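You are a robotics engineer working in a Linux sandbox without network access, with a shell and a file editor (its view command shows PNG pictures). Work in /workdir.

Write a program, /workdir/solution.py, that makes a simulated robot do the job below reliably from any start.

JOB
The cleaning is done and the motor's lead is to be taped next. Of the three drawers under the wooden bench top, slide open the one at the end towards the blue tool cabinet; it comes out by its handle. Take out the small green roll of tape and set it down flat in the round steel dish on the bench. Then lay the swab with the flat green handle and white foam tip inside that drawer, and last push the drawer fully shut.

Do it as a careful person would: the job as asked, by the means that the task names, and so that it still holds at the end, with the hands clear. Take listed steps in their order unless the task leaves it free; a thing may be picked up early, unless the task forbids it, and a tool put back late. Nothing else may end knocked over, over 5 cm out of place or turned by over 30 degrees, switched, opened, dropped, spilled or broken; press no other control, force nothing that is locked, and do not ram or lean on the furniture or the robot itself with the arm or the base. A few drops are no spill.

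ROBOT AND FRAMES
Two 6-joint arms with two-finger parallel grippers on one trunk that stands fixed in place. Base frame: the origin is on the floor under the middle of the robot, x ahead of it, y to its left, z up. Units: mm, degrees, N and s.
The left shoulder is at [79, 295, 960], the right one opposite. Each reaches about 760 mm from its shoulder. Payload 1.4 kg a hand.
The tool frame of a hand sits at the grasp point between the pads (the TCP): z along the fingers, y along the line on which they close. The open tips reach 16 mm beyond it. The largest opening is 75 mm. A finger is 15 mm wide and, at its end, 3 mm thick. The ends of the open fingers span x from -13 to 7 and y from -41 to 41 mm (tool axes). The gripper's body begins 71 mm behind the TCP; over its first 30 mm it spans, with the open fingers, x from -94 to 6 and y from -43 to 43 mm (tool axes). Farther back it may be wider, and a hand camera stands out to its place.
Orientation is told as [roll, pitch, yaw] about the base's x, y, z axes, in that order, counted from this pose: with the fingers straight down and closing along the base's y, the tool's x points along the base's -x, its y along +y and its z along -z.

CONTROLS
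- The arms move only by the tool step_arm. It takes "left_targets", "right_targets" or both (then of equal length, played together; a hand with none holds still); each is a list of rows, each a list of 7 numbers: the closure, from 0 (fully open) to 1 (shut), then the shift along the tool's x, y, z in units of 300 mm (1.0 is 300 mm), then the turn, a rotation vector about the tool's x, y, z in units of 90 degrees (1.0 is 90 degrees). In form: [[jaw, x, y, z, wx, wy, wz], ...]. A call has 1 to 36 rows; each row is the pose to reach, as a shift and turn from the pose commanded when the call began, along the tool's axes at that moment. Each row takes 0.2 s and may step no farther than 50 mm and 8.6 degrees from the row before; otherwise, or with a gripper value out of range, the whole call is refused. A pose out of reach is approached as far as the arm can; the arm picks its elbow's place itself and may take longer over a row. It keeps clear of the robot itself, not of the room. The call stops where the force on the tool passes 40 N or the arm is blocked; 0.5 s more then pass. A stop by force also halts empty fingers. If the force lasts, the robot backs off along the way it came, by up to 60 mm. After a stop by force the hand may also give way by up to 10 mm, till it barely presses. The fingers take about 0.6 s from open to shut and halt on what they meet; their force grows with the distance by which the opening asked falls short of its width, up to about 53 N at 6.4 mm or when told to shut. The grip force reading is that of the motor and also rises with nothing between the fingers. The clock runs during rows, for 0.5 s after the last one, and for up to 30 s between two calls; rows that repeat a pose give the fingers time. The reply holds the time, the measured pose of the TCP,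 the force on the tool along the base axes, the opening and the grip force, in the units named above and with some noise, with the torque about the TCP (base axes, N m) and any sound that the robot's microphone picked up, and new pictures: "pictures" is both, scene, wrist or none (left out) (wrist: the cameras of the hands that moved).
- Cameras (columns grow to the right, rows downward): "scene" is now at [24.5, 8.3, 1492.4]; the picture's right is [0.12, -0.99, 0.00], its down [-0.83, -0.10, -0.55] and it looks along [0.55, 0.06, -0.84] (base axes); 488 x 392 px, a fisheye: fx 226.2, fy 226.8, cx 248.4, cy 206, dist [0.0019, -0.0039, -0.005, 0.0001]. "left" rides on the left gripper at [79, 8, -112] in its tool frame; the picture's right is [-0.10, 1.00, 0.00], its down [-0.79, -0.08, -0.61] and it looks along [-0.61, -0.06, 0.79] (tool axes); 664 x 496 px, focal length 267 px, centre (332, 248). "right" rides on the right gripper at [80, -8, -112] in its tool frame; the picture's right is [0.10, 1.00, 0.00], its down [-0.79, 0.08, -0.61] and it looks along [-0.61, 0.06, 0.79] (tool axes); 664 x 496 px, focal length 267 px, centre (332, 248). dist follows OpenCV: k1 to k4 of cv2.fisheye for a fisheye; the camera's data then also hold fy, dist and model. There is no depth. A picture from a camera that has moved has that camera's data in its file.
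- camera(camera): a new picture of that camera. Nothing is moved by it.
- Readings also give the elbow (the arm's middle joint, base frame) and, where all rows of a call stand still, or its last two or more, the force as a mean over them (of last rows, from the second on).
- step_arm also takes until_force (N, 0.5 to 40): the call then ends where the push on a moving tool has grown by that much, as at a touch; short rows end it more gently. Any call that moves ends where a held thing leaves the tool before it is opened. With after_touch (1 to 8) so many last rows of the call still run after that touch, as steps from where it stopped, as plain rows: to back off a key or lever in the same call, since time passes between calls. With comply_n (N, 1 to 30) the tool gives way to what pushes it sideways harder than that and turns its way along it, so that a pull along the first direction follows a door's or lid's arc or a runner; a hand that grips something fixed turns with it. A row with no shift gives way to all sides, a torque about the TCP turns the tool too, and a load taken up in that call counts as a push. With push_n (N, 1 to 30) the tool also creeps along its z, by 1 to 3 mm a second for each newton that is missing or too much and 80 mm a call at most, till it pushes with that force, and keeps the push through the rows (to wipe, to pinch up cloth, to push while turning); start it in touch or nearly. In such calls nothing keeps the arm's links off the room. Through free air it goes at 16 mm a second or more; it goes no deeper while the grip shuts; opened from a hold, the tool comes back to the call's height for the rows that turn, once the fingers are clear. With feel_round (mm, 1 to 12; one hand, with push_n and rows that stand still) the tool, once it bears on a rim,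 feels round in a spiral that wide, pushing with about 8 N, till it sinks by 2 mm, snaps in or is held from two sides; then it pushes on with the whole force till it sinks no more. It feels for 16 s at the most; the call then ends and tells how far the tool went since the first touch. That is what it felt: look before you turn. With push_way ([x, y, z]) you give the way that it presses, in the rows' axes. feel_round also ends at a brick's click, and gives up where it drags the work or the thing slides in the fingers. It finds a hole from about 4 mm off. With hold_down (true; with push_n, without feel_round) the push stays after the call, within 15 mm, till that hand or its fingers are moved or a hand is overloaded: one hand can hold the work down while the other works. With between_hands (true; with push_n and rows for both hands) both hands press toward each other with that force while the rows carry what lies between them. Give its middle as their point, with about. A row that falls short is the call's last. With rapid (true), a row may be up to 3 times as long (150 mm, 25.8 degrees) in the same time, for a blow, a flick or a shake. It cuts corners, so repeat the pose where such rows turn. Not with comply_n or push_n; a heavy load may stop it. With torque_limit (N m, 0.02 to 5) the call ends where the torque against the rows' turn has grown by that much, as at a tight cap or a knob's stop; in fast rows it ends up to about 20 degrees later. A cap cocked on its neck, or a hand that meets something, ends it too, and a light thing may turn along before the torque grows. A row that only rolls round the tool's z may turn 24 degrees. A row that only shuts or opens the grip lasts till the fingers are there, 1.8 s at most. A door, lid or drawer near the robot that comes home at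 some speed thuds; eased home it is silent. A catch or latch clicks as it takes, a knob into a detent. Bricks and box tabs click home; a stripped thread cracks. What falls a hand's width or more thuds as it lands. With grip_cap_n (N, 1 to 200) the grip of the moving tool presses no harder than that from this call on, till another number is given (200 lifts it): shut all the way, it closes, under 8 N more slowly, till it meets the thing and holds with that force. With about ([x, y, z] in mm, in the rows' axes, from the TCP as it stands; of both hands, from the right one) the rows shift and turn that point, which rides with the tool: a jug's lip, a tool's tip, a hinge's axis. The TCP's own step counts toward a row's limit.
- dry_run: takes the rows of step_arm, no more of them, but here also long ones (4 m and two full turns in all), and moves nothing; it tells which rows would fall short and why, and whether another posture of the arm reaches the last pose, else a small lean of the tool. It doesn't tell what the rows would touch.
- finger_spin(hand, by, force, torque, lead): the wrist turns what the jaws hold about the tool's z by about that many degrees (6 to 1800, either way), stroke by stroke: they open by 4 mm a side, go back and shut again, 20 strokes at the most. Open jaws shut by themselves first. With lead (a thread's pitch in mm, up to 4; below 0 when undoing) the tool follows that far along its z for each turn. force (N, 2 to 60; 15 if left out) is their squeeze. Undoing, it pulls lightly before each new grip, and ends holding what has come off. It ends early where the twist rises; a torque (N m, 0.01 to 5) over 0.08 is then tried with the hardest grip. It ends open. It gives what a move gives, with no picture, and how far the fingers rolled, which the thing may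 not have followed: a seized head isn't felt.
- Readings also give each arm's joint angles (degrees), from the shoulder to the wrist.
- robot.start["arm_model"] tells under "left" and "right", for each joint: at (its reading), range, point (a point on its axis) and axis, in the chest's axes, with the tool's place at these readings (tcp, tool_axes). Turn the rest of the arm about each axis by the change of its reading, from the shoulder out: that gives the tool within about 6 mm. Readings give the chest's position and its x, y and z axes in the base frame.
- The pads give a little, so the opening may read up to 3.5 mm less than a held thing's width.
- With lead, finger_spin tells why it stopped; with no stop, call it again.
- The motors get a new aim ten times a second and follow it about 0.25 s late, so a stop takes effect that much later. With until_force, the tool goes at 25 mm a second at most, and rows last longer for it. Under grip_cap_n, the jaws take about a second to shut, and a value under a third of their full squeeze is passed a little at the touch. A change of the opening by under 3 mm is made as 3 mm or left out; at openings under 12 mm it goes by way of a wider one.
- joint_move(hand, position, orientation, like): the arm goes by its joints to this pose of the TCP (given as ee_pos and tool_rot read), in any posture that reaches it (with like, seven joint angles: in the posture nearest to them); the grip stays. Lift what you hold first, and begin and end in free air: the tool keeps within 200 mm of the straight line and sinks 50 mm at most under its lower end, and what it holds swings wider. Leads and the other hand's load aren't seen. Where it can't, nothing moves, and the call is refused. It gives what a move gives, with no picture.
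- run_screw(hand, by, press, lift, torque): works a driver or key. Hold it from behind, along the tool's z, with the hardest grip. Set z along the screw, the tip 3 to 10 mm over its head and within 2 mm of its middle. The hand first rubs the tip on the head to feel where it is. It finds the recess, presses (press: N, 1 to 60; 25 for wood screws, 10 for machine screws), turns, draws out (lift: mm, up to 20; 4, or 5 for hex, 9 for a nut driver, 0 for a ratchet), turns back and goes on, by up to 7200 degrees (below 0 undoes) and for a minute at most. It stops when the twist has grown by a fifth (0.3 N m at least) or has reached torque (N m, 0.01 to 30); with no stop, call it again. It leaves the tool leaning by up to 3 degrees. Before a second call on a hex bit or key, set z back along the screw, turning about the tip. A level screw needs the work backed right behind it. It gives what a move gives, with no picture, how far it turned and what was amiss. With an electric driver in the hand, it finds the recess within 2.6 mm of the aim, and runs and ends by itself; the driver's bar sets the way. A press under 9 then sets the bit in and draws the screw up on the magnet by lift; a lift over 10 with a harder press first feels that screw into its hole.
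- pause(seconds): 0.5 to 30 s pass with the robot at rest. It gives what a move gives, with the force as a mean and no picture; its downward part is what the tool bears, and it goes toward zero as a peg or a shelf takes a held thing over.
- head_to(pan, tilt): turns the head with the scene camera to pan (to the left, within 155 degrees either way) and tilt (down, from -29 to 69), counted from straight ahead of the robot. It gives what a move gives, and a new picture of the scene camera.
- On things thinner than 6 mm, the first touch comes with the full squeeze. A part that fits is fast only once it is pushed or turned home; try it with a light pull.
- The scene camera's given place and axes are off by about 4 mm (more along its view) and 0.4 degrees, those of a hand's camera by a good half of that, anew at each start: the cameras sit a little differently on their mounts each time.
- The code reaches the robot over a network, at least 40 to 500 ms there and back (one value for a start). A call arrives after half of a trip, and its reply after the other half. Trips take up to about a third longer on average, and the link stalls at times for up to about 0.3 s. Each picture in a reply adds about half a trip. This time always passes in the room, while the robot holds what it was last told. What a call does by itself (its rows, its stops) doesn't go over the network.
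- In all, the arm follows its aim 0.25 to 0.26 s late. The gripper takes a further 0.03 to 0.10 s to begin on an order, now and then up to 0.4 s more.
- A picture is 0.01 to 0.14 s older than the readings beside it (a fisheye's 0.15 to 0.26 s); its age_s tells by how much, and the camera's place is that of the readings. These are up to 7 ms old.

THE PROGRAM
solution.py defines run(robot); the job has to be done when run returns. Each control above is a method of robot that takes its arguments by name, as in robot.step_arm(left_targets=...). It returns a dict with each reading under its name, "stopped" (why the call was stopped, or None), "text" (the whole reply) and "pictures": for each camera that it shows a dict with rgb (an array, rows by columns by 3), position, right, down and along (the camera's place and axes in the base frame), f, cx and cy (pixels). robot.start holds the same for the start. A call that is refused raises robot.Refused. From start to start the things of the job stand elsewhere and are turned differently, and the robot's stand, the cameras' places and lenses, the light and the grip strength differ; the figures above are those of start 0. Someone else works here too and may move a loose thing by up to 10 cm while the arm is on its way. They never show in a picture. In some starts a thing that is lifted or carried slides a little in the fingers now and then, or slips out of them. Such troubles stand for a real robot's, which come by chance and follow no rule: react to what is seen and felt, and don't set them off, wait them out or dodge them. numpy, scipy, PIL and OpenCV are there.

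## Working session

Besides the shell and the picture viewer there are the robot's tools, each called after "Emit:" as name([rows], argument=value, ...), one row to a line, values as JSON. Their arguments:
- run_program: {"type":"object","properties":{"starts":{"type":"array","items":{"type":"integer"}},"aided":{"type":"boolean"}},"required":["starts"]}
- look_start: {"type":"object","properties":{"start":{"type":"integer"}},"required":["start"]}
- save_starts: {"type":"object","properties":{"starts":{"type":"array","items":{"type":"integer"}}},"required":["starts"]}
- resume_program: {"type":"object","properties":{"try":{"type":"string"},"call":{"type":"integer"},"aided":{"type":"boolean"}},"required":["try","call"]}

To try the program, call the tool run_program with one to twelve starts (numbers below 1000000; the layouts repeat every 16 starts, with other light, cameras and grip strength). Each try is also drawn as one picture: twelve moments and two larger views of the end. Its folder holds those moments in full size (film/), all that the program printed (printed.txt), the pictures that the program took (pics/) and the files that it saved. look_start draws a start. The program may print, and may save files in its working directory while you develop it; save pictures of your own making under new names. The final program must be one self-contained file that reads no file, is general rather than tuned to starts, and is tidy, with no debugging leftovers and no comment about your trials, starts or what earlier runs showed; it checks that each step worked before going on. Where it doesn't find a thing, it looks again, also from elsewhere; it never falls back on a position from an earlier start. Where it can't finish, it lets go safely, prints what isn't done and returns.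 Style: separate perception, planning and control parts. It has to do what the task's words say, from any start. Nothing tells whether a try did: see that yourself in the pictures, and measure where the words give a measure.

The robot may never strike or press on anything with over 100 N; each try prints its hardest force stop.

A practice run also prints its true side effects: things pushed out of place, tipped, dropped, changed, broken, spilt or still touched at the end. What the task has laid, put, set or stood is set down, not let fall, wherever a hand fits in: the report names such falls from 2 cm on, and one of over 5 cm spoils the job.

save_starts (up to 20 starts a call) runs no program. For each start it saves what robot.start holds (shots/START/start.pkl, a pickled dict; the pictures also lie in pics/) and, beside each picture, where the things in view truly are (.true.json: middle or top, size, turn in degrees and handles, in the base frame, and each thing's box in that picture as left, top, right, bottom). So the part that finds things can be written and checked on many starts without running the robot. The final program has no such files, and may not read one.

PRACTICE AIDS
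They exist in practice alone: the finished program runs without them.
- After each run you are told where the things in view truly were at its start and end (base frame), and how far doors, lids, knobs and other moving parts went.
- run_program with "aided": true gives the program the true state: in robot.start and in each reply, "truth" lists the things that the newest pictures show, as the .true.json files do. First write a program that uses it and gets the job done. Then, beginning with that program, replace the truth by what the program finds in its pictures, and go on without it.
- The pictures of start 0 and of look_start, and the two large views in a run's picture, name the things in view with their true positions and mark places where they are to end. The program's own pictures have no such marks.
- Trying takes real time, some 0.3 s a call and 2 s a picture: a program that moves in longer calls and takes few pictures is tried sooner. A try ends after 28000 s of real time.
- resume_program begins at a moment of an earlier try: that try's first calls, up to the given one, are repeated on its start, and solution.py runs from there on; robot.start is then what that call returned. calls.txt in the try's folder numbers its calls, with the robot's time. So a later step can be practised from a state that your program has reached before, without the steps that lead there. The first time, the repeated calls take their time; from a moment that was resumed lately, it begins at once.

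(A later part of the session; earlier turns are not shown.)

```bash
cd /workdir; sed -n 1,400p src/20_perception.py
```

```text
# ======================================================================================
# Perception: pictures
# ======================================================================================
# Colours are kept as logarithms, so that shade and exposure change only the first of them.

LIGHT, WARMTH, GREEN = range(3)


def ramp(values, low, high):
    return np.clip((values - low) / (high - low), 0, 1)


def soft(values, scale):
    return values / (np.abs(values) + scale)


def log_colours(rgb):
    red, green, blue = np.moveaxis(np.log(cv2.GaussianBlur(np.float32(rgb), (0, 0), 0.7) + 8), -1, 0)
    return np.dstack([(red + green + blue) / 3, red - blue, green - (red + blue) / 2])


def colour_cast(pictures):
    """The tint of the grey walls and floor, which fill most of the pictures."""
    lit = [log_colours(picture["rgb"])[(picture["rgb"].min(-1) > 40) & (picture["rgb"].max(-1) < 235)]
           for picture in pictures]
    return np.median(np.concatenate(lit), 0) * [0, 1, 1]


class View:
    """A picture with its camera. Colours are NaN where the room is not seen."""

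    def __init__(self, picture, cast=0.0):
        self.position = np.array(picture["position"], float)
        axes = np.array([picture["right"], picture["down"], picture["along"]], float).T
        self.axes = Rotation.from_matrix(axes).as_matrix()
        self.focal = np.array([picture["f"], picture.get("fy", picture["f"])])
        self.centre = np.array([picture["cx"], picture["cy"]])
        self.distortion = picture["dist"] if picture.get("model") == "fisheye" else None
        self.colours = np.float32(log_colours(picture["rgb"]) - cast)
        if self.distortion is not None:
            rows, columns = np.indices(self.colours.shape[:2])
            self.colours[np.hypot(columns - self.centre[0], rows - self.centre[1])
                         > 0.48 * self.colours.shape[1]] = np.nan

    def stretch(self, angle):
        return 1 + sum(k * angle**(2 * i + 2) for i, k in enumerate(self.distortion))

    def project(self, points):
        local = (points - self.position) @ self.axes
        if self.distortion is None:
            return local[..., :2] / np.maximum(local[..., 2:], 1.0) * self.focal + self.centre
        aside = np.maximum(np.linalg.norm(local[..., :2], axis=-1, keepdims=True), 1e-9)
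        angle = np.arctan2(aside, local[..., 2:])
        return local[..., :2] / aside * angle * self.stretch(angle) * self.focal + self.centre

    def ray(self, pixel):
        offset = (np.asarray(pixel, float) - self.centre) / self.focal
        if self.distortion is None:
            return self.axes @ unit([*offset, 1.0])
        bent = max(np.linalg.norm(offset), 1e-9)
        angle = bent / self.stretch(bent)
        return self.axes @ [*(offset / bent * np.sin(angle)), np.cos(angle)]

    def sample(self, pixels):
        flat = np.float32(pixels).reshape(-1, 2)
        padded = np.vstack([flat, np.zeros((-len(flat) % 1024, 2), np.float32)]).reshape(-1, 1024, 2)
        colours = cv2.remap(self.colours, padded, None, cv2.INTER_LINEAR, borderValue=(np.nan,) * 3)
        return colours.reshape(-1, 3)[:len(flat)].reshape(pixels.shape[:-1] + (3,))

    def hide(self, bodies, margin=3):
        """Blanks what lies behind convex bodies, each given by points in space."""
        mask = np.zeros(self.colours.shape[:2], np.uint8)
        for points in bodies:
            pixels = np.clip(self.project(points), -5000, 5000)
            cv2.fillConvexPoly(mask, cv2.convexHull(np.int32(np.round(pixels))), 1)
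        self.colours[ndimage.binary_dilation(mask, iterations=margin)] = np.nan
        return self

    def hide_horizon(self):
        """Blanks what a hand's camera sees at too flat an angle to tell its place."""
        pixels = np.dstack(np.indices(self.colours.shape[:2])[::-1])
        rays = unit(np.dstack([(pixels - self.centre) / self.focal, np.ones(pixels.shape[:2])]))
        self.colours[rays @ self.axes[2] > -0.55] = np.nan
        return self


def box_corners(low, high):
    return np.array(list(product(*zip(low, high))), float)


def circle(radius, height=0.0, count=48):
    return radius * direction(np.arange(count) * 360.0 / count) + height * UP


def bevelled_bar(start, end, width, height, bevel):
    low, high = np.array([start, -width / 2, -height / 2]), np.array([end, width / 2, height / 2])
    return np.vstack([box_corners(low + cut, high - cut) for cut in bevel * (1 - np.eye(3))])


TAPE_SOLID = np.vstack([circle(TAPE_RADIUS, sign * TAPE_HEIGHT / 2) for sign in (-1, 1)])
SWAB_HANDLE_SOLID = bevelled_bar(-SWAB_HALF, SWAB_NECK, SWAB_WIDTH, SWAB_HEIGHT, 1.8)
SWAB_FOAM_SOLID = bevelled_bar(SWAB_NECK, SWAB_HALF, FOAM_WIDTH, FOAM_HEIGHT, 2.5) + UP


def scene_view(picture, cast, postures, shift=0.0):
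    """A view of the head's camera, without the robot's own parts; the shift corrects its place."""
    view = View(picture, cast)
    bodies = [box_corners((x, y, 850.0), (x + 80.0, y + 85.0, PLATE[1][2]))
              for x in (-80.0, 0.0, 80.0) for y in np.arange(-425.0, 425.0, 85.0)]
    for side in SIDES:
        for centre, radius in zip(*body_balls(side, postures[side])):
            bodies.append(centre + circle(1.2 * radius + 6.0, count=10) @ view.axes.T)
    view.hide(bodies, margin=2)
    view.position += shift
    return view


def hand_view(picture, pose, opening, load=None):
    """A view of a hand's camera, without the gripper and what it holds."""
    fingers = finger_balls(opening)
    parts = [fingers[sign * fingers[:, 1] > 0, :3] for sign in (-1, 1)]
    parts += [box_corners((-94, -75, -150), (6, 75, -58))] + ([] if load is None else [load])
    return View(picture).hide([pose.place(part) for part in parts], margin=7)


class TopView:
    """A level rectangle of the bench frame as seen from above, pieced together from views."""

    def __init__(self, views, bench, us, vs, height, step=3.0):
        self.bench, self.step = bench, step
        self.u, self.v = np.meshgrid(np.arange(*us, step), np.arange(*vs, step))
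        self.points = bench.to_base(np.dstack([self.u, self.v, np.full(self.u.shape, height)]))
        self.colours = np.full(self.points.shape, np.nan, np.float32)
        best = np.full(self.u.shape, -np.inf)
        for view in views:
            colours = view.sample(view.project(self.points))
            facing = unit(self.points - view.position) @ view.axes[:, 2]
            better = np.isfinite(colours[..., 0]) & (facing > best)
            self.colours[better], best[better] = colours[better], facing[better]
        self.light, self.warmth, self.green = np.moveaxis(self.colours, -1, 0)
        self.seen = np.isfinite(self.light)

    def cropped(self, box):
        part = copy(self)
        for name in ("u", "v", "points", "colours", "light", "warmth", "green", "seen"):
            setattr(part, name, getattr(self, name)[box])
        return part

    def look_up(self, image, points):
        """The values of an image like this view at points, and how far outside of it these lie."""
        cells = (self.bench.to_bench(points)[..., 1::-1] - [self.v[0, 0], self.u[0, 0]]) / self.step
        within = np.clip(np.round(cells), 0, np.array(image.shape) - 1).astype(int)
        return image[within[..., 0], within[..., 1]], self.step * np.linalg.norm(cells - within, axis=-1)

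    def mean_under(self, evidence, shape, extent, least_seen=0.55):
        """Mean of the evidence under a shape laid at each place; NaN where it is mostly unseen."""
        offsets = np.arange(-int(extent / self.step), int(extent / self.step) + 1) * self.step
        kernel = np.float32(shape(*np.meshgrid(offsets, offsets)))
        total, share = (cv2.filter2D(np.float32(image), -1, kernel / kernel.sum(),
                                     borderType=cv2.BORDER_CONSTANT)
                        for image in (np.nan_to_num(evidence), self.seen))
        return np.where(share > least_seen, total / np.maximum(share, 0.01), np.nan)

    def peak(self, score):
        """The best score and its place, as the middle of the plateau around it."""
        score = np.nan_to_num(score, nan=-1.0)
        index = np.unravel_index(score.argmax(), score.shape)
        near = radial_distance(self.points, self.points[index]) < 20.0
        weights = np.maximum(score - score[index] + 0.06, 0) * near
        return score[index], np.average(self.points.reshape(-1, 3), 0, weights.ravel())


def annulus(inner, outer):
    return lambda u, v: (np.hypot(u, v) >= inner) & (np.hypot(u, v) <= outer)


def sector(inner, outer, angle):
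    def shape(u, v):
        return annulus(inner, outer)(u, v) & (np.abs(wrap(np.degrees(np.arctan2(v, u)) - angle)) < 45)
    return shape


def strip(start, end, inner, outer, angle):
    """Both sides of a line through the origin, between distances along it and from it."""
    def shape(u, v):
        along, aside, _ = np.moveaxis(np.dstack([u, v, u]) @ turn("z", angle), -1, 0)
        return (along >= start) & (along <= end) & (np.abs(aside) >= inner) & (np.abs(aside) <= outer)
    return shape


# ======================================================================================
# Perception: the bench and the cabinet, from the head's camera
# ======================================================================================

def woodenness(top):
    return (ramp(top.warmth, 0.08, 0.2) * ramp(top.warmth, 0.8, 0.6)
            * ramp(top.light, *(np.nanmedian(top.light) - [0.9, 0.5])))


def lit_wood(top):
    return np.exp(top.light) * ramp(top.warmth, 0.0, 0.35)


def find_bench(views):
    """The bench as if the job's drawer were the right one, or None."""
    step, rim = 12.0, 60.0
    top = TopView(views, Bench(np.zeros(3), 90.0), (-1800, 1812), (-1800, 1812), BENCH_TOP, step)
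    evidence = np.float32(np.nan_to_num(woodenness(top) - 0.4))
    middle = (len(evidence) // 2,) * 2
    best = (-np.inf, None)
    for heading in range(0, 360, 2):
        upright = cv2.warpAffine(evidence, cv2.getRotationMatrix2D(middle, heading - 90, 1.0),
                                 evidence.shape)
        inner, outer = (cv2.boxFilter(upright, -1, (int((BENCH_LENGTH + grow) / step) | 1,
                                                    int((BENCH_DEPTH + grow) / step) | 1),
                                      normalize=False) for grow in (0, 2 * rim))
        score = np.where(top.v > BENCH_DEPTH / 2, inner - 1.5 * (outer - inner), -np.inf)
        index = np.unravel_index(score.argmax(), score.shape)
        if score[index] > best[0]:
            origin = [top.u[index] + DRAWER_PITCH, top.v[index] - BENCH_DEPTH / 2 - BENCH_EDGE, 0.0]
            best = score[index], Bench(turn("z", heading - 90) @ origin, float(heading))
    if best[0] * step**2 < 0.2 * BENCH_LENGTH * BENCH_DEPTH:
        return None
    return best[1]


def find_cabinet(views, bench):
    """Roughly where the largest blue piece of furniture stands, or None."""
    left, right = bench.span
    best = (1500, None)
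    for view in views:
        warmth, green = view.colours[..., WARMTH], view.colours[..., GREEN]
        blue = ndimage.binary_opening((warmth < -0.55) & (green > -0.03))
        solid = ndimage.binary_opening(ndimage.binary_closing(blue, iterations=4), iterations=7)
        labels, count = ndimage.label(solid)
        for label in range(1, count + 1):
            pixels = np.argwhere(labels == label)[:, ::-1]
            ray = view.ray(pixels.mean(0))
            place = view.position + ray * (view.position[2] - 500.0) / max(-ray[2], 0.25)
            u, v, _ = bench.to_bench(place)
            if len(pixels) > best[0] and not (left < u < right and -100 < v < BENCH_DEPTH):
                best = len(pixels), place
    return best[1]


def bench_towards(bench, place):
    """The bench told by the drawer at the end towards a place."""
    if bench.to_bench(place)[0] > np.mean(bench.span):
        return bench
    return Bench(bench.to_base([-2 * DRAWER_PITCH, 0, 0]), bench.heading, -1)


def sharpen_bench(views, bench):
    """Sets the bench frame by the top's front edge and by its end next to the drawer."""
    left, right = bench.span
    top = TopView(views, bench, (left + 60, right - 30), (BENCH_EDGE - 60, BENCH_EDGE + 60),
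                  BENCH_TOP, 2.0)
    rise = np.nan_to_num(ndimage.gaussian_filter(lit_wood(top), (1.5, 5), order=(1, 0)))
    rise = np.maximum(rise, 0) / (rise.max(0) + 0.2)
    slopes, offsets = np.meshgrid(np.arange(-0.07, 0.07, 0.002), np.arange(-40.0, 40.0, 1.0))
    us = top.u[0, ::5]
    rows = (60.0 + offsets[..., None] + slopes[..., None] * us) / top.step
    columns = np.broadcast_to(np.arange(len(us)) * 5.0, rows.shape)
    best = ndimage.map_coordinates(rise, [rows, columns], order=1).sum(-1).argmax()
    bench = replace(bench, origin=bench.to_base([0, offsets.flat[best], 0]),
                    heading=bench.heading + np.degrees(np.arctan(slopes.flat[best])))
    end = bench.span[bench.end > 0]
    top = TopView(views, bench, (end - 70, end + 70), (BENCH_EDGE + 20, 380), BENCH_TOP, 2.0)
    profile = np.ma.median(np.ma.masked_invalid(lit_wood(top)), 0).filled(np.nan)
    fall = np.nan_to_num(-bench.end * ndimage.gaussian_filter1d(profile, 2.0, order=1))
    shift = top.u[0, fall.argmax()] - end if fall.max() > 1.0 else 0.0
    return replace(bench, origin=bench.to_base([shift, 0, 0]))


def find_opening(view, bench, expected):
    """How far the drawer stands out, by the edge of its dark blue front against the floor, or None.

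    That is the outermost of the edges; the rim makes another against the drawer's inside."""
    front = DRAWER_FRONT - expected
    height = FRONT_LOW if bench.to_bench(view.position)[1] < front else DRAWER_RIM
    top = TopView([view], bench, (-170, 170), (front - 50, front + 50), height, 2.0)
    fall = -ndimage.gaussian_filter1d(top.light + 2 * np.minimum(top.warmth, 0), 2.0, axis=0, order=1)
    profile = np.where(np.isfinite(fall).mean(1) > 0.25, np.ma.median(np.ma.masked_invalid(fall), 1), 0)
    edges = (profile == ndimage.maximum_filter1d(profile, 13)) & (profile > max(0.06, profile.max() / 2))
    return DRAWER_FRONT + 2.0 - top.v[edges.argmax(), 0] if edges.any() else None


# ======================================================================================
# Perception: the things and the clutter, from the head's camera
# ======================================================================================
# A thing's pose has its origin in the middle of where it is gripped. The swab's x points
# to its foam tip. The dish's origin is under its middle.

def bench_top_view(views, bench, height):
    return TopView(views, bench, bench.span, (BENCH_EDGE, BENCH_CLEAR_DEPTH + 120), BENCH_TOP + height)


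def drawer_top_view(views, bench, opened, height):
    """The drawer's floor, as far as it is pulled out from under the bench top."""
    front = DRAWER_FRONT + DRAWER_PANEL - opened
    return TopView(views, bench, (-DRAWER_INNER_HALF, DRAWER_INNER_HALF),
                   (front, max(BENCH_EDGE + 40, front + 30)), DRAWER_FLOOR + height)


def find_dish(views, bench):
    """The pose of a grey disc of the dish's size with wood all round it, or None."""
    top = bench_top_view(views, bench, DISH_HEIGHT)
    grey = ramp(top.warmth, 0.27, 0.1) * ramp(top.warmth, -0.6, -0.35)
    dull = ramp(top.green, 0.25, 0.12)
    score = (top.mean_under(np.maximum(grey * dull, 0.5 * (1 - dull)), annulus(33, DISH_RADIUS - 3), 80)
             - top.mean_under(1 - ramp(top.warmth, 0.1, 0.27), annulus(62, 78), 80, 0.35))
    merit, place = top.peak(score)
    return Pose(place - DISH_HEIGHT * UP, np.eye(3)) if merit > 0.45 else None


def green_share(top, full):
    """How green each place is, from 0 to 1; yellow does not count."""
    return ramp(top.green, 0.08, full) * ramp(top.warmth, 0.75, 0.5)


def green_patches(top):
    """Small top views around each green patch."""
    labels, _ = ndimage.label(ndimage.binary_opening(green_share(top, 0.22) > 0.5))
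    margin = int(60 / top.step)
    return [top.cropped(tuple(slice(max(side.start - margin, 0), side.stop + margin) for side in box))
            for box in ndimage.find_objects(labels)]


def tape_match(top):
    """The merit and pose of the best green ring."""
    green = green_share(top, 0.25)
    sides = [top.mean_under(green, sector(17, TAPE_RADIUS, angle), 50, 0.3)
             for angle in range(0, 360, 60)]
    score = (0.5 * np.min(sides, 0) + 0.5 * np.mean(sides, 0)
             - 0.8 * top.mean_under(green, annulus(42, 50), 50, 0.2)
             - 0.2 * top.mean_under(green, annulus(0, 9), 50))
    merit, place = top.peak(score)
    return merit, Pose(place, np.eye(3))


def swab_match(top):
    """The merit and pose of the best green strip with a white end."""
    green = green_share(top, 0.35)
    around = np.nan_to_num(top.mean_under(top.light, annulus(22, 36), 36, 0.2), nan=9.0)
    white = ramp(top.light - around, 0.0, 0.3) * ramp(top.warmth, 0.3, 0.15) * (1 - green)
    marks = np.linspace(-SWAB_HALF, SWAB_NECK, 4)
    best = (-np.inf, None)
    for angle in range(0, 360, 5):
        def under(evidence, *sizes):
            return top.mean_under(evidence, strip(*sizes, angle), 80, 0.3)
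        thirds = [under(green, start, end, 0, 4.5) for start, end in zip(marks, marks[1:])]
        score = (0.5 * np.min(thirds, 0) + 0.5 * np.mean(thirds, 0)
                 - 1.5 * under(green, -SWAB_HALF, SWAB_NECK, 16, 24)
                 + 0.4 * np.nan_to_num(under(white, SWAB_NECK + 3, SWAB_HALF - 3, 0, 7)))
        if np.nan_to_num(score, nan=-1.0).max() > best[0]:
            merit, place = top.peak(score)
            best = merit, Pose(place, top.bench.axes @ turn("z", angle))
    return best


def find_likenesses(thing, views, bench, opened=0.0, strictness=1.0):
    """Poses of all that looks like a thing, on the bench top or in the drawer; the best comes first."""
    tops = [bench_top_view(views, bench, thing.seen_at)]
    tops += [drawer_top_view(views, bench, opened, thing.seen_at)] if opened else []
    matches = [thing.match(patch) for top in tops for patch in green_patches(top)]
    return [pose.shifted((thing.rest - thing.seen_at) * UP)
            for merit, pose in sorted(matches, key=lambda match: -match[0])
            if merit > strictness * thing.least_match]


def find_thing(thing, view, bench, opened, decoys):
    """Likely poses of the tape or the swab; decoys are places of what only looks like it."""
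    return [pose for pose in find_likenesses(thing, [view], bench, opened)
            if all(np.linalg.norm(pose.position - decoy) > 58.0 for decoy in decoys)]


@dataclass(frozen=True)
class Clutter:
    """Things on a level surface: the distance to them at each place, and their height."""
    top_view: TopView
    covered: np.ndarray
    height: float
    shift: np.ndarray = 0.0     # of the surface since it was seen

    @cached_property
    def distances(self):
        if not self.covered.any():
            return np.full(self.covered.shape, 1000.0)
        return self.top_view.step * (ndimage.distance_transform_edt(~self.covered)
                                     - ndimage.distance_transform_edt(self.covered))

    def distance(self, points):
        nearest, beyond = self.top_view.look_up(self.distances, points - self.shift)
        outside = beyond > self.top_view.step
        sideways = np.where(outside, np.hypot(np.maximum(nearest, 0), beyond), nearest)
        return column_distance(sideways, points[..., 2] - self.height)

    def is_in_sight(self, points, radius):
```

```bash
cd /workdir; sed -n 400,760p src/20_perception.py
```

```text
    def is_in_sight(self, points, radius):
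        """Whether the surface was seen all round these points."""
        top = self.top_view
        return top.look_up(top.step * ndimage.distance_transform_edt(top.seen), points)[0] > radius

    def without(self, points, reach):
        """Leaves out the patch around these points of a thing."""
        cleared = np.min([radial_distance(self.top_view.points, point) for point in points], 0) < reach
        return replace(self, covered=ndimage.binary_opening(self.covered & ~cleared))


def filled(mask):
    """A mask without specks, gaps and holes."""
    return ndimage.binary_fill_holes(ndimage.binary_closing(
        np.pad(ndimage.binary_opening(mask), 3), iterations=2))[3:-3, 3:-3]


def bench_clutter(views, bench):
    """Whatever on the bench top does not look like the wood around it."""
    top = bench_top_view(views, bench, 5.0)
    wood = np.nan_to_num(woodenness(top)) > 0.5
    weight = ndimage.gaussian_filter(np.float32(wood), 15.0)[..., None] + 1e-6
    usual = ndimage.gaussian_filter(np.where(wood[..., None], top.colours, 0), (15.0, 15.0, 0)) / weight
    odd = (np.abs(top.colours - usual) / [0.5, 0.2, 0.13]).max(-1) > 1
    left, right = bench.span
    inside = (top.v > BENCH_EDGE + 14) & (top.u > left + 14) & (top.u < right - 14)
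    return Clutter(top, filled(odd & inside), BENCH_TOP + BENCH_CLUTTER_HEIGHT)


def drawer_clutter(views, bench, opened):
    """What is darker than the drawer's floor or of another colour; a blue roll of tape is low."""
    top = drawer_top_view(views, bench, opened, 8.0)
    front = top.v[0, 0]
    inside = (np.abs(top.u) < DRAWER_INNER_HALF - 35) & (top.v > front + 25)
    middle = inside & top.seen & (top.v < front + 170)
    if not middle.any():
        return ()
    change = cv2.blur(top.colours, (3, 3)) - np.median(top.colours[middle], 0)
    dark = change[..., LIGHT] < -0.55
    odd = inside & (dark | (np.abs(change[..., WARMTH]) > 0.24) | (np.abs(change[..., GREEN]) > 0.075))
    blue = (change[..., WARMTH] < -0.12) & (change[..., GREEN] < -0.03) & ~dark
    merit, middle = top.peak(top.mean_under(blue, annulus(42, 54), 54))
    roll = radial_distance(top.points, middle) < (78.0 if merit > 0.5 else 0.0)
    tall = ndimage.binary_opening(filled(odd & ~roll), iterations=3)
    return (Clutter(top, filled(odd & roll), DRAWER_FLOOR + ROLL_HEIGHT),
            Clutter(top, tall, DRAWER_FLOOR + DRAWER_CLUTTER_HEIGHT))


# ======================================================================================
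# Perception: close looks, from a hand's camera
# ======================================================================================
# An outline is a set of points of a thing, their outward directions in the picture, and
# a rule that tells how much a pixel looks like that part of the thing. The poses found
# are where the hand has to be read to meet the thing, whatever the arm's own errors.

FREEDOMS, DROOP_LEVER = 9, 260.0


def outward(pixels):
    """Unit normals of a closed line of pixels."""
    normals = unit((np.roll(pixels, -1, 0) - np.roll(pixels, 1, 0))[:, ::-1] * [1, -1] + 1e-9)
    return normals * np.sign(np.sum(normals * (pixels - pixels.mean(0))))


def silhouette(view, pose, solid, count):
    """Points on the outline of a convex body, closer together where it bends."""
    pixels = view.project(pose.place(solid))
    corners = cv2.convexHull(np.float32(pixels), returnPoints=False)[:, 0]
    corners = np.append(corners, corners[0])
    edges = np.diff(pixels[corners], axis=0)
    lengths = np.linalg.norm(edges, axis=1)
    weights = np.append(0, np.cumsum(lengths * np.where(lengths < 0.1 * lengths.sum(), 3.0, 1.0)))
    marks = np.linspace(0, weights[-1], count, endpoint=False)
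    points = np.stack([np.interp(marks, weights, axis) for axis in solid[corners].T], 1)
    normals = unit(edges[np.searchsorted(weights, marks, "right") - 1, ::-1] * [1, -1] + 1e-9)
    return points, normals * np.sign(np.sum(normals * view.project(pose.place(points))
                                            - normals * pixels.mean(0)))


def straight_edge(view, pose, middle, half, outside, count):
    """Points on an edge that is told by its middle, half of its run and a step to its outside."""
    points = middle + np.outer(np.linspace(-1, 1, count + 2)[1:-1], half)
    start, end, beyond = view.project(pose.place([points[0], points[-1], points[0] + outside]))
    normal = unit((end - start)[::-1] * [1, -1] + 1e-9)
    return points, np.tile(normal * np.sign(normal @ (beyond - start)), (count, 1))


def colours_across(view, pixels, normals):
    """The colours just inside and just outside an edge."""
    return view.sample(pixels - 1.5 * normals), view.sample(pixels + 1.5 * normals)


def greenness(colours):
    """By how much green outdoes both red and blue."""
    return colours[..., GREEN] - np.abs(colours[..., WARMTH]) / 2


def tape_outline(view, pose):
    """Both edges of the green top face, which pales in a glare, and the foot and sides of the wall."""
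    rings = [circle(TAPE_RADIUS, TAPE_HEIGHT / 2), circle(TAPE_CORE, TAPE_HEIGHT / 2, 24)]
    wall, wall_normals = silhouette(view, pose, TAPE_SOLID, 48)
    low = wall[:, 2] < TAPE_HEIGHT / 2 - 1
    normals = np.vstack([sign * outward(view.project(pose.place(ring)))
                         for ring, sign in zip(rings, (1, -1))] + [wall_normals[low]])

    def likeness(pixels):
        inner, outer = colours_across(view, pixels, normals)
        step, glare = inner - outer, ramp(inner[..., LIGHT], 5.1, 5.3)
        darker_wall = 0.5 * step[..., LIGHT] * ramp(outer[..., GREEN], 0.02, 0.12)
        bluer_sheen = -glare * step[..., WARMTH]
        contrast = np.max([greenness(inner) - greenness(outer), darker_wall, bluer_sheen], 0)
        return soft(contrast, 0.15) * ramp(inner[..., GREEN] + 0.04 * glare, 0.02, 0.1)
    return np.vstack(rings + [wall[low]]), normals, likeness


def swab_outline(view, pose):
    """The green handle and the white foam tip, as far as the nearer does not hide the other."""
    points, normals = map(np.vstack, zip(silhouette(view, pose, SWAB_HANDLE_SOLID, 80),
                                         silhouette(view, pose, SWAB_FOAM_SOLID, 40)))
    pixels, is_foam = view.project(pose.place(points)), np.arange(len(points)) >= 80
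    near = is_foam == ((view.position - pose.position) @ pose.axes[:, 0] > SWAB_NECK)
    shows = near | (((pixels[:, None] - pixels[near]) * normals[near]).sum(-1).max(1) > 1.0)
    points, normals, is_foam = points[shows], normals[shows], is_foam[shows]

    def likeness(pixels):
        inner, outer = colours_across(view, pixels, normals)
        step = inner - outer
        whiter = np.maximum(soft(-step[..., WARMTH], 0.1), soft(-step[..., GREEN], 0.1))
        foam = (0.65 * whiter + 0.35 * soft(step[..., LIGHT], 0.2)) * ramp(inner[..., GREEN], 0.2, 0.1)
        return np.where(is_foam, foam, soft(greenness(inner) - greenness(outer), 0.12))
    return points, normals, likeness


def dish_outline(view, pose):
    """The rim, inside which the steel is greyer than the wood around the dish."""
    rim = circle(DISH_RADIUS, DISH_HEIGHT, 72)
    normals = outward(view.project(pose.place(rim)))
    rings = np.vstack([circle(size * DISH_RADIUS) for size in (1.5, 2.0, 2.5)])
    around = view.sample(view.project(pose.place(rings)))[:, WARMTH]
    wood = np.nanpercentile(around, 70) if np.isfinite(around).any() else np.nan

    def likeness(pixels):
        inner, outer = colours_across(view, pixels, normals)
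        step = inner - outer
        return ((0.75 * soft(-step[..., WARMTH], 0.1) + 0.35 * soft(np.abs(step[..., LIGHT]), 0.2))
                * ramp(wood - inner[..., WARMTH], 0.03, 0.15))
    return rim, normals, likeness


def front_outline(view, pose):
    """The steel bar, the white label and the lower edge of the drawer's dark blue front."""
    across, _, up = np.eye(3)
    flank = HANDLE_RADIUS * unit(np.cross(across, (view.position - pose.position) @ pose.axes))
    label, (half_width, half_height) = np.array([0.0, DRAWER_FRONT, LABEL_Z - HANDLE_Z]), LABEL_HALF
    edges = [([0.0, DRAWER_FRONT, FRONT_LOW - HANDLE_Z], 110.0 * across, up, 20)]
    for sign in (-1, 1):
        edges += [(sign * flank, 52.0 * across, sign * flank, 14),
                  (label + sign * half_height * up, half_width * across, sign * up, 14),
                  (label + sign * half_width * across, half_height * up, sign * across, 8)]
    points, normals = map(np.vstack, zip(*(straight_edge(view, pose, *edge) for edge in edges)))

    def likeness(pixels):
        inner, outer = colours_across(view, pixels, normals)
        step = inner - outer
        return 0.7 * soft(step[..., LIGHT], 0.3) + 0.5 * soft(step[..., WARMTH], 0.15)
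    return points, normals, likeness


def fingers_outline(view, tool):
    """The inner and outer edges of the open fingers, against whatever lies behind them."""
    flanks = np.array([([-25.0, 38.3, -6.0], [-13.0, 1.05, -14.0], [0.0, -1.0, 0.0]),
                       ([6.0, 49.0, -21.0], [0.0, 3.6, -9.0], [0.0, 1.0, 0.0])])
    edges = [flank * [1, sign, 1] for flank in flanks for sign in (-1, 1)]
    points, normals = map(np.vstack, zip(*(straight_edge(view, tool, *edge, 16) for edge in edges)))

    def likeness(pixels):
        step = np.abs(np.subtract(*colours_across(view, pixels, normals)))
        return 0.7 * soft(step[..., LIGHT], 0.4) + 0.5 * soft(step[..., WARMTH], 0.2)
    return points, normals, likeness


def rough_matches(view, outline, pose_of, reach):
    """The best of the outlines of some likely poses, each tried at shifts across the picture."""
    guess = pose_of(np.zeros(FREEDOMS))
    pixel = max((guess.position - view.position) @ view.axes[:, 2], 80.0) / view.focal[0]
    steps = 3.0 * np.arange(-int(reach / pixel / 3), int(reach / pixel / 3) + 1)
    shifts = np.stack(np.meshgrid(steps, steps), -1).reshape(-1, 2)
    remoteness = np.linalg.norm(shifts, axis=1) * pixel / reach
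    shifts, remoteness = shifts[remoteness <= 1], remoteness[remoteness <= 1]
    matches, spreads = [], np.linspace(0, 1, 48)[:, None]**0.25
    for values in spreads * np.random.default_rng(0).normal(size=(len(spreads), FREEDOMS)):
        pose = pose_of(values)
        points, _, likeness = outline(view, pose)
        pixels = (view.project(pose.place(points)) - view.project(pose.position)
                  + view.project(guess.position) + shifts[:, None])
        score = np.nan_to_num(likeness(pixels)).mean(1) - 0.04 * remoteness**2
        matches.append((score.max(), values, points, pixels[score.argmax()]))

    def misses(tried, points, pixels):
        return np.append(0.3 * (view.project(pose_of(tried).place(points)) - pixels), tried)

    return [optimize.least_squares(misses, values, args=(points, pixels), max_nfev=5).x
            for _, values, points, pixels in sorted(matches, key=lambda match: -match[0])[:4]]


def refine_match(view, outline, pose_of, values):
    """Draws an outline to the edges near it: its merit, the share that agrees, and the values."""
    for span in (8.0, 5.0, 3.5, 2.5):
        points, normals, likeness = outline(view, pose_of(values))
        pixels = view.project(pose_of(values).place(points))
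        offsets = np.arange(-span, span + 0.1, 0.25)
        scores = likeness(pixels + offsets[:, None, None] * normals)
        seen = np.isfinite(scores).all(0)
        scores = np.nan_to_num(scores) - 0.03 * (offsets[:, None] / span)**2
        found = pixels + offsets[scores.argmax(0), None] * normals
        good = seen & (scores.max(0) > 0.3)
        if good.sum() < 10:
            return -1.0, 0.0, values

        def misses(tried):
            return ((view.project(pose_of(tried).place(points)) - found) * normals).sum(1)

        values = optimize.least_squares(
            lambda tried: np.append(0.4 * span * np.arctan(misses(tried)[good] / (0.5 * span)), tried),
            values, max_nfev=10).x
    agrees = good & (np.abs(misses(values)) < 1.5)
    count = max(seen.sum(), 0.4 * len(seen))
    return scores.max(0)[agrees].sum() / count - 0.004 * values @ values, agrees.sum() / count, values


def fit_outline(view, outline, pose_of, reach, least_share=0.5):
    """The values that fit the picture, or None; pose_of makes a pose of values of unit spread."""
    matches = [refine_match(view, outline, pose_of, values)
               for values in rough_matches(view, outline, pose_of, reach)]
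    _, agreeing, values = max(matches, key=lambda match: match[0])
    dbg("   fit", outline.__name__, _, agreeing, values)
    return values if agreeing > least_share else None


def camera_error(picture, tool):
    """By how much a hand's camera is told to sit amiss, in the tool's axes, as its open fingers show."""
    def pose_of(values):
        return tool.shifted(tool.axes @ values[:3] * 2.3)

    values = fit_outline(View(picture), fingers_outline, pose_of, 9.0, 0.6)
    return np.zeros(3) if values is None else pose_of(values).relative_to(tool).position


@dataclass(frozen=True)
class Sighting:
    """Where a thing lies for one hand, and the turn by which that hand is read askew."""
    pose: Pose
    skew: np.ndarray = field(default_factory=lambda: np.eye(3))

    def as_seen_from(self, tool):
        return self.pose.turned(self.skew, tool.position)


def sight(view, tool, outline, expected, doubt=1.0, spin=0.0, lean=0.0):
    """A new sighting of a thing near an expected one, or None.

    The hand droops about a point behind it. The thing may lie aside, spun or leaning."""
    guess = expected.as_seen_from(tool)
    pivot = tool.position - DROOP_LEVER * tool.axes[:, 2] * [1, 1, 0]

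    def droop(values):
        return rotation_matrix(doubt * 3.5 * values[:3])

    def pose_of(values):
        lying = Pose(guess.position + doubt * values[3:6] * [12.0, 12.0, 4.0 + 0.5 * lean],
                     guess.axes @ rotation_matrix(doubt * values[6:] * [lean, lean, spin]))
        return lying.turned(droop(values), pivot)

    values = fit_outline(view, outline, pose_of, 45.0 * doubt, 0.5 + 0.01 * lean)
    if values is None:
        return None
    skew = droop(values) @ expected.skew
    return Sighting(pose_of(values).turned(skew.T, tool.position), skew)


def sight_held(view, tool, outline, hold):
    """How a thing sits between the pads, which let it slide and turn only along them, or None."""
    def pose_of(values):
        return Pose(tool.place(hold.position * [1, 0, 1] + values[:3] * [5.0, 1.2, 5.0]),
                    tool.axes @ rotation_matrix(values[3:6] * [2.5, 8.0, 2.5]) @ hold.axes)

    values = fit_outline(view, outline, pose_of, 14.0)
    return None if values is None else pose_of(values).relative_to(tool)


def search_dish(view, tool, expected):
    """Looks for the dish at its expected place and then in a ring around it."""
    for shift in (np.zeros(3), *circle(75.0, count=7)):
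        seen = sight(view, tool, dish_outline, replace(expected, pose=expected.pose.shifted(shift)))
        seen = seen and sight(view, tool, dish_outline, seen, doubt=0.4)
        if seen and -20.0 < seen.pose.position[2] - BENCH_TOP < 50.0:
            return seen
    return None


def tape_in_dish(view, tool, expected):
    """Whether the tape lies flat on the floor of the dish; None if the picture does not tell."""
    dish = sight(view, tool, dish_outline, expected, doubt=0.5)
    if dish is None:
        return None
    middle = replace(dish, pose=dish.pose.shifted((DISH_FLOOR + TAPE_HEIGHT / 2) * UP))
    tape = sight(view, tool, tape_outline, middle, doubt=0.8, lean=8.0)
    if tape is None:
        return None
    lying = tape.as_seen_from(tool).relative_to(dish.as_seen_from(tool))
    dbg("   LYING", lying.position, np.degrees(np.arccos(lying.axes[2, 2])))
    return bool(np.hypot(*lying.position[:2]) < DISH_RADIUS - TAPE_RADIUS
                and lying.axes[2, 2] > np.cos(np.radians(12.0)))


# ======================================================================================
# Perception: the two loose things
# ======================================================================================

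@dataclass(frozen=True, eq=False)
class Thing:
    name: str
    match: Callable          # finds it in a top view
    least_match: float
    seen_at: float           # height at which it shows in a top view
    outline: Callable        # finds it close up
    spin: float              # doubt about its heading
    marks: np.ndarray        # points of it that a hand's camera should see
    balls: np.ndarray        # what it fills
    rest: float              # height of its origin as it lies
    width: float             # between the pads
    widest: float            # the same at its widest
    opening: float           # of the fingers that come for it
    gripped_at: np.ndarray   # its origin in the tool frame
    least_tilt: float        # of the tool that holds it
    most_slant: float        # of itself when it is set down
    is_round: bool

    @property
    def headroom(self):
        """The rise of the tool at which the fingertips are clear of it."""
        return 2 * self.rest + 15.0


TAPE = Thing(
    name="tape", match=tape_match, least_match=0.55, seen_at=15.0, outline=tape_outline, spin=0.0,
    marks=circle(TAPE_RADIUS, TAPE_HEIGHT / 2, 10),
    balls=np.vstack([np.c_[circle(TAPE_RADIUS - 5, z, 12), np.full(12, 5.0)] for z in (-4.5, 4.5)]),
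    rest=TAPE_HEIGHT / 2, width=2 * TAPE_RADIUS, widest=2 * TAPE_RADIUS, opening=FULL_OPENING,
    gripped_at=np.array([-2.0, 0.0, 9.0]), least_tilt=-30.0, most_slant=30.0, is_round=True)
SWAB = Thing(
    name="swab", match=swab_match, least_match=0.75, seen_at=7.0, outline=swab_outline, spin=5.0,
    marks=np.outer(np.linspace(-50, 50, 5), [1, 0, 0]) + 4 * UP,
    balls=np.array(list(product(np.linspace(6 - SWAB_HALF, SWAB_HALF - 6, 9), (-4, 4), [0], [6.0]))),
    rest=6.0, width=SWAB_WIDTH, widest=FOAM_WIDTH, opening=44.0,
    gripped_at=np.array([0.0, 0.0, 11.0]), least_tilt=-20.0, most_slant=10.0, is_round=False)
```

```bash
cd /workdir/dev; cat t44.py t46.py sim.py final.py lint.py; python3 t46.py /tmp/t44.txt | tail -40
```

```text
"""random layouts like the 16"""
from sim import *
import multiprocessing as mp
np.set_printoptions(precision=0,suppress=True)
def make(seed):
    g=np.random.default_rng(seed);hd=g.choice([45]*6+[-45]*7+[90,-90])
    while True:
        rob=np.array([-np.sign(hd)*g.integers(6,13)*50.,-22-g.integers(2,12)*50.,0])
        b=S.Bench(np.zeros(3),float(hd));b=replace(b,origin=-(rob@b.axes.T))
        tape=np.array([g.uniform(30,160),g.uniform(87,150),677.])
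        dish=b.to_base([g.uniform(-300,70),g.uniform(120,345),800]);sw=b.to_base([g.uniform(-355,210),g.uniform(48,190),806])
        r=lambda p:min(S.radial_distance(np.array(p),s) for s in S.SHOULDER.values())
        if not(400<r(b.handle(0))<680 and r(b.to_base(tape-[0,300,0]))<600 and 340<r(dish)<730 and 300<r(sw)<670 and np.linalg.norm(dish-sw)>140): continue
        if not S.clears_stand(b,330) or b.handle(0)[0]<300 or dish[0]<200 or sw[0]<280: continue
        W=S.World(S.PARKED,b)
        corners=np.array([[x,y,790.] for x in(-90,176) for y in np.linspace(-445,445,9)])
        if W.furniture_distance(corners).min()<8: continue
        return b,tape,dish,S.Pose(sw,S.turn('z',g.uniform(0,360))),[],rob,hd
def one(seed):
    b,tape,dish,sw,oil,rob,hd=make(seed)
    try: out=trial(b,tape,dish,sw,oil)
    except S.Setback as e: out='FAIL '+str(e)
    r=lambda p:[round(S.radial_distance(np.array(p),s)) for s in S.SHOULDER.values()]
    print(seed,'hd',hd,'rob',rob[:2],'tape',tape[:2],'dish',r(dish),'swab',r(sw.position),'handle',r(b.handle(0)),r(b.handle(300)),out,flush=True)
if __name__=='__main__': mp.Pool(2).map(one,range(int(sys.argv[1]),int(sys.argv[2])),1)
import re,sys,collections
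T=re.split(r'(?m)^(?=\d+ hd)',open(sys.argv[1]).read())[1:];print(len(T))
for t in sorted(T,key=lambda t:(re.search(r'FAIL.*',t) or [''])[0][:12]):
    if 'FAIL' in t or 'Error' in t:
        h=t.split('\n')[0].replace('. ',' ').replace('.]',']');f=[l.strip()[:5]+re.search(r'FAIL.*?(\(|$)',l)[0] for l in t.split('\n')[1:] if 'FAIL' in l]
        print(h[:150],*f)
from data import *
from layouts import truth
from dataclasses import replace
import time,pickle
HEAD=pickle.load(open('/workdir/shots/0/start.pkl','rb'))['pictures']['scene']
def head_axes(pan,tilt):
    R=S.turn('z',pan)@S.turn('y',tilt);return dict(along=R[:,0],right=-R[:,1],down=-R[:,2])
def fake(b,us,vs,z,discs,height):
    top=S.TopView([],b,us,vs,z);m=np.zeros(top.u.shape,bool)
    for c,r in discs: m|=S.radial_distance(top.points,c)<r
    view=S.scene_view(dict(HEAD,**head_axes(S.heading_of(b.to_base([-50.,60,0])),55)),np.zeros(3),S.PARKED);top=S.TopView([view],b,us,vs,z)
    return S.Clutter(top,m,height)
def tape_uv():
    out={}
    for d in runs('01[467]'):
        L=log(d);th=next(truth_at(L,i) for i in range(len(L)) if 'insulating tape' in truth_at(L,i))
        if 'insulating tape' in th:
            b=bench_of(th);out[int(d.split('start')[-1])%16]=b.to_bench(th['insulating tape']['centre'])+[0,th['right bench drawer']['now'],0]
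    return out
try: UV=pickle.load(open('/workdir/dev/uv.pkl','rb'))
except Exception: UV=tape_uv();pickle.dump(UV,open('/workdir/dev/uv.pkl','wb'))
def desc(st):
    q,room=S.solve_postures(st.side,st.tool.position,st.tool.axes)
    return f"{st.side[0]} t{st.tilt:.0f} r{S.radial_distance(st.place,S.SHOULDER[st.side]):.0f} z{st.tool.position[2]:.0f} roll{q[0,5]:.0f} room{room[0]:.0f} hov{st.hover[2]:.0f}/{st.peek[2]:.0f}"
def worlds(b,opened,dish,other):
    cb=fake(b,b.span,(20,560),805,[(b.to_base([u,313,0]),14) for u in range(-440,-320,10)]+[(b.to_base([100,500,0]),115)]+other,832)
    cd=fake(b,(-196,196),(54-opened,60),675,[(b.to_base([-102,138-opened,0]),60)],696)
    ce=fake(b,(-196,196),(54-opened,60),675,[(b.to_base([99,257-opened,0]),62),(b.to_base([-71,278-opened,0]),45)],730)
    return S.World(S.PARKED,b,opened,(cb,cd,ce),dish)
def trial(b,tape,dish,swab,oiler,short=12):
    g=S.plan_stroke(S.World(S.PARKED,b),S.TRAVELS);opened=g.goal-short;out=f"{g.side[0]}{g.goal}"
    for thing in (S.TAPE,S.SWAB):
        P=S.Pose(b.to_base(tape-[0,opened,0]),np.eye(3)) if thing is S.TAPE else swab
        other=oiler+([(swab.place([x,0,0]),12) for x in range(-60,61,10)] if thing is S.TAPE else [])
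        t0=time.time();out+=f"\n    {thing.name}:"
        for k in range(5):
            W=worlds(b,opened,dish,other);I=S.Itinerary(W,thing)
            take=I.taking(P);st=S.plan_access(W,thing,P,take)
            if st: out+=f" (c{take and take.cost} slide {st.side[0]}{st.goal})";P=P.shifted((opened-st.goal+4)*b.inward);opened=st.goal-4;continue
            put=take and I.setting(take.side,take.tilt)
            if not put: out+=f" FAIL take {S.taking_stations(W,thing,P).cost.min():.0f} goal {I.ends[0][0].cost.min():.0f}";break
            a,f,_=W.clearances(take.side,S.posture_for(take.side,take.tool),thing.opening,working=True)
            out+=f" [{desc(take)} a{a[0]:.0f} f{f[0]:.0f} > {desc(put)}] c{take.cost:.0f}"
            if put.is_goal: break
            P=S.Pose(put.place,S.turn('z',S.heading_of(put.tool.axes[:,1])-90))
        out+=f" (g{I.ends[0][0].cost.min():.0f}) {time.time()-t0:.0f}s"
    g=S.plan_stroke(S.World(S.PARKED,b,opened),[0.,opened/2]);out+=f"  shut {g.side[0]}{g.goal}"
    return out
def layout(i):
    th=truth(i);b=bench_of(th);dish=np.array(th['steel parts dish']['centre'])*[1,1,0]+[0,0,800]
    sw=S.Pose(np.array(th['foam swab']['centre'])*[1,1,0]+[0,0,806],S.turn('z',th['foam swab']['yaw']))
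    o=th.get('felt oiler');oil=[(np.array(o['centre'])+x*S.direction(o['yaw']),11) for x in range(-65,66,10)] if o else []
    return b,UV.get(i,np.array([140,110,677.]))-[0,2,0],dish,sw,oil
if __name__=='__main__':
    for i in map(int,sys.argv[1:]): print(i,trial(*layout(i)),flush=True)
"""builds the final solution.py (no dbg lines) at the given path"""
import glob,re,sys
parts=[re.sub(r'(?m)^ *dbg\(.*\)\n','',open(f).read()).strip('\n') for f in sorted(glob.glob('/workdir/src/*.py'))]
text='\n\n\n'.join(parts)+'\n'
assert 'dbg' not in text
open(sys.argv[1],'w').write(text)
import ast,sys,re,collections
src=open(sys.argv[1]).read();t=ast.parse(src)
uses=collections.Counter(n.id for n in ast.walk(t) if isinstance(n,ast.Name) and isinstance(n.ctx,ast.Load))
attrs=collections.Counter(n.attr for n in ast.walk(t) if isinstance(n,ast.Attribute) and isinstance(n.ctx,ast.Load))
import builtins
top=set()
for n in t.body:
    if isinstance(n,(ast.FunctionDef,ast.ClassDef)): names=[n.name]
    elif isinstance(n,ast.Assign): names=[x.id for tg in n.targets for x in ast.walk(tg) if isinstance(x,ast.Name)]
    elif isinstance(n,(ast.Import,ast.ImportFrom)): names=[a.asname or a.name for a in n.names]
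    else: names=[]
    for x in names:
        if x in top: print('twice',x)
        top.add(x)
        if not uses[x]: print('unused',x)
    if isinstance(n,ast.ClassDef):
        for m in n.body:
            nm=m.name if isinstance(m,ast.FunctionDef) else m.target.id if isinstance(m,ast.AnnAssign) else None
            if nm and not nm.startswith('__') and not attrs[nm]: print('unused member',n.name,nm)
for n in ast.walk(t):
    if isinstance(n,ast.Attribute) and isinstance(n.ctx,ast.Store) and not attrs[n.attr]: print('unused attr',n.attr)
for f in ast.walk(t):
    if isinstance(f,ast.FunctionDef):
        ld={n.id for n in ast.walk(f) if isinstance(n,ast.Name) and isinstance(n.ctx,ast.Load)}
        st={n.id for n in ast.walk(f) if isinstance(n,ast.Name) and isinstance(n.ctx,ast.Store)}|{a.arg for a in f.args.args}
        for x in st-ld-{'_','self'}: print('unused local',f.name,x)
        for x in st&top: print('shadows',f.name,x)
allst={n.id for n in ast.walk(t) if isinstance(n,ast.Name) and isinstance(n.ctx,ast.Store)}|{a.arg for a in ast.walk(t) if isinstance(a,ast.arg)}|{n.name for n in ast.walk(t) if isinstance(n,(ast.FunctionDef,ast.ExceptHandler))}
print('undefined',[x for x in uses if x not in top|allst and not hasattr(builtins,x)])
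print('blank runs',len(re.findall(r'\n\n\n\n',src)),'trailing',len(re.findall(r' \n',src)))
198
9 hd -45 rob [ 300 -422] tape [151 135] dish [788, 730] swab [727, 573] handle [593, 499] [295, 488] l270.0 tape:FAIL take 2 goal inf (
81 hd 45 rob [-300 -522] tape [41 94] dish [608, 1036] swab [489, 858] handle [541, 693] [471, 394] l310.0 tape:FAIL take 5 goal inf (
24 hd 45 rob [-400 -522] tape [67 88] dish [586, 815] swab [480, 871] handle [629, 707] [571, 418] l310.0 tape:FAIL take inf goal 5 (
56 hd 45 rob [-350 -472] tape [ 30 145] dish [667, 856] swab [665, 733] handle [563, 649] [526, 355] r310.0 swab:FAIL take inf goal 3 (
91 hd -45 rob [ 400 -222] tape [141  93] dish [684, 649] swab [658, 883] handle [418, 571] [172, 660] l310.0 swab:FAIL take inf goal 1 (
106 hd -45 rob [ 350 -222] tape [133 115] dish [749, 703] swab [596, 815] handle [403, 521] [132, 617] l250.0 tape:FAIL take inf goal 33 (
121 hd 45 rob [-400 -472] tape [135  88] dish [595, 949] swab [484, 772] handle [610, 658] [576, 371] r310.0 tape:FAIL take inf goal 7 (
130 hd -45 rob [ 400 -222] tape [153 109] dish [722, 844] swab [599, 705] handle [418, 571] [172, 660] l310.0 tape:FAIL take inf goal 45 (
146 hd 90 rob [-550 -472] tape [ 84 123] dish [536, 1090] swab [663, 1099] handle [519, 914] [506, 680] l310.0 swab:FAIL take inf goal 3 (
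149 hd 45 rob [-350 -522] tape [ 90 141] dish [660, 1037] swab [670, 771] handle [584, 698] [521, 403] l310.0 swab:FAIL take inf goal 3 (
```

```bash
cd /workdir/dev; pkill -f t44.py; python3 final.py /workdir/solution.py; python3 lint.py /workdir/solution.py; cp /workdir/solution.py /tmp/final_033.py; awk 'length>105' /workdir/solution.py | wc -l; grep -n "open(\|pickle\|dbg" /workdir/solution.py
```

```text
unused run
undefined []
blank runs 0 trailing 0
0
```

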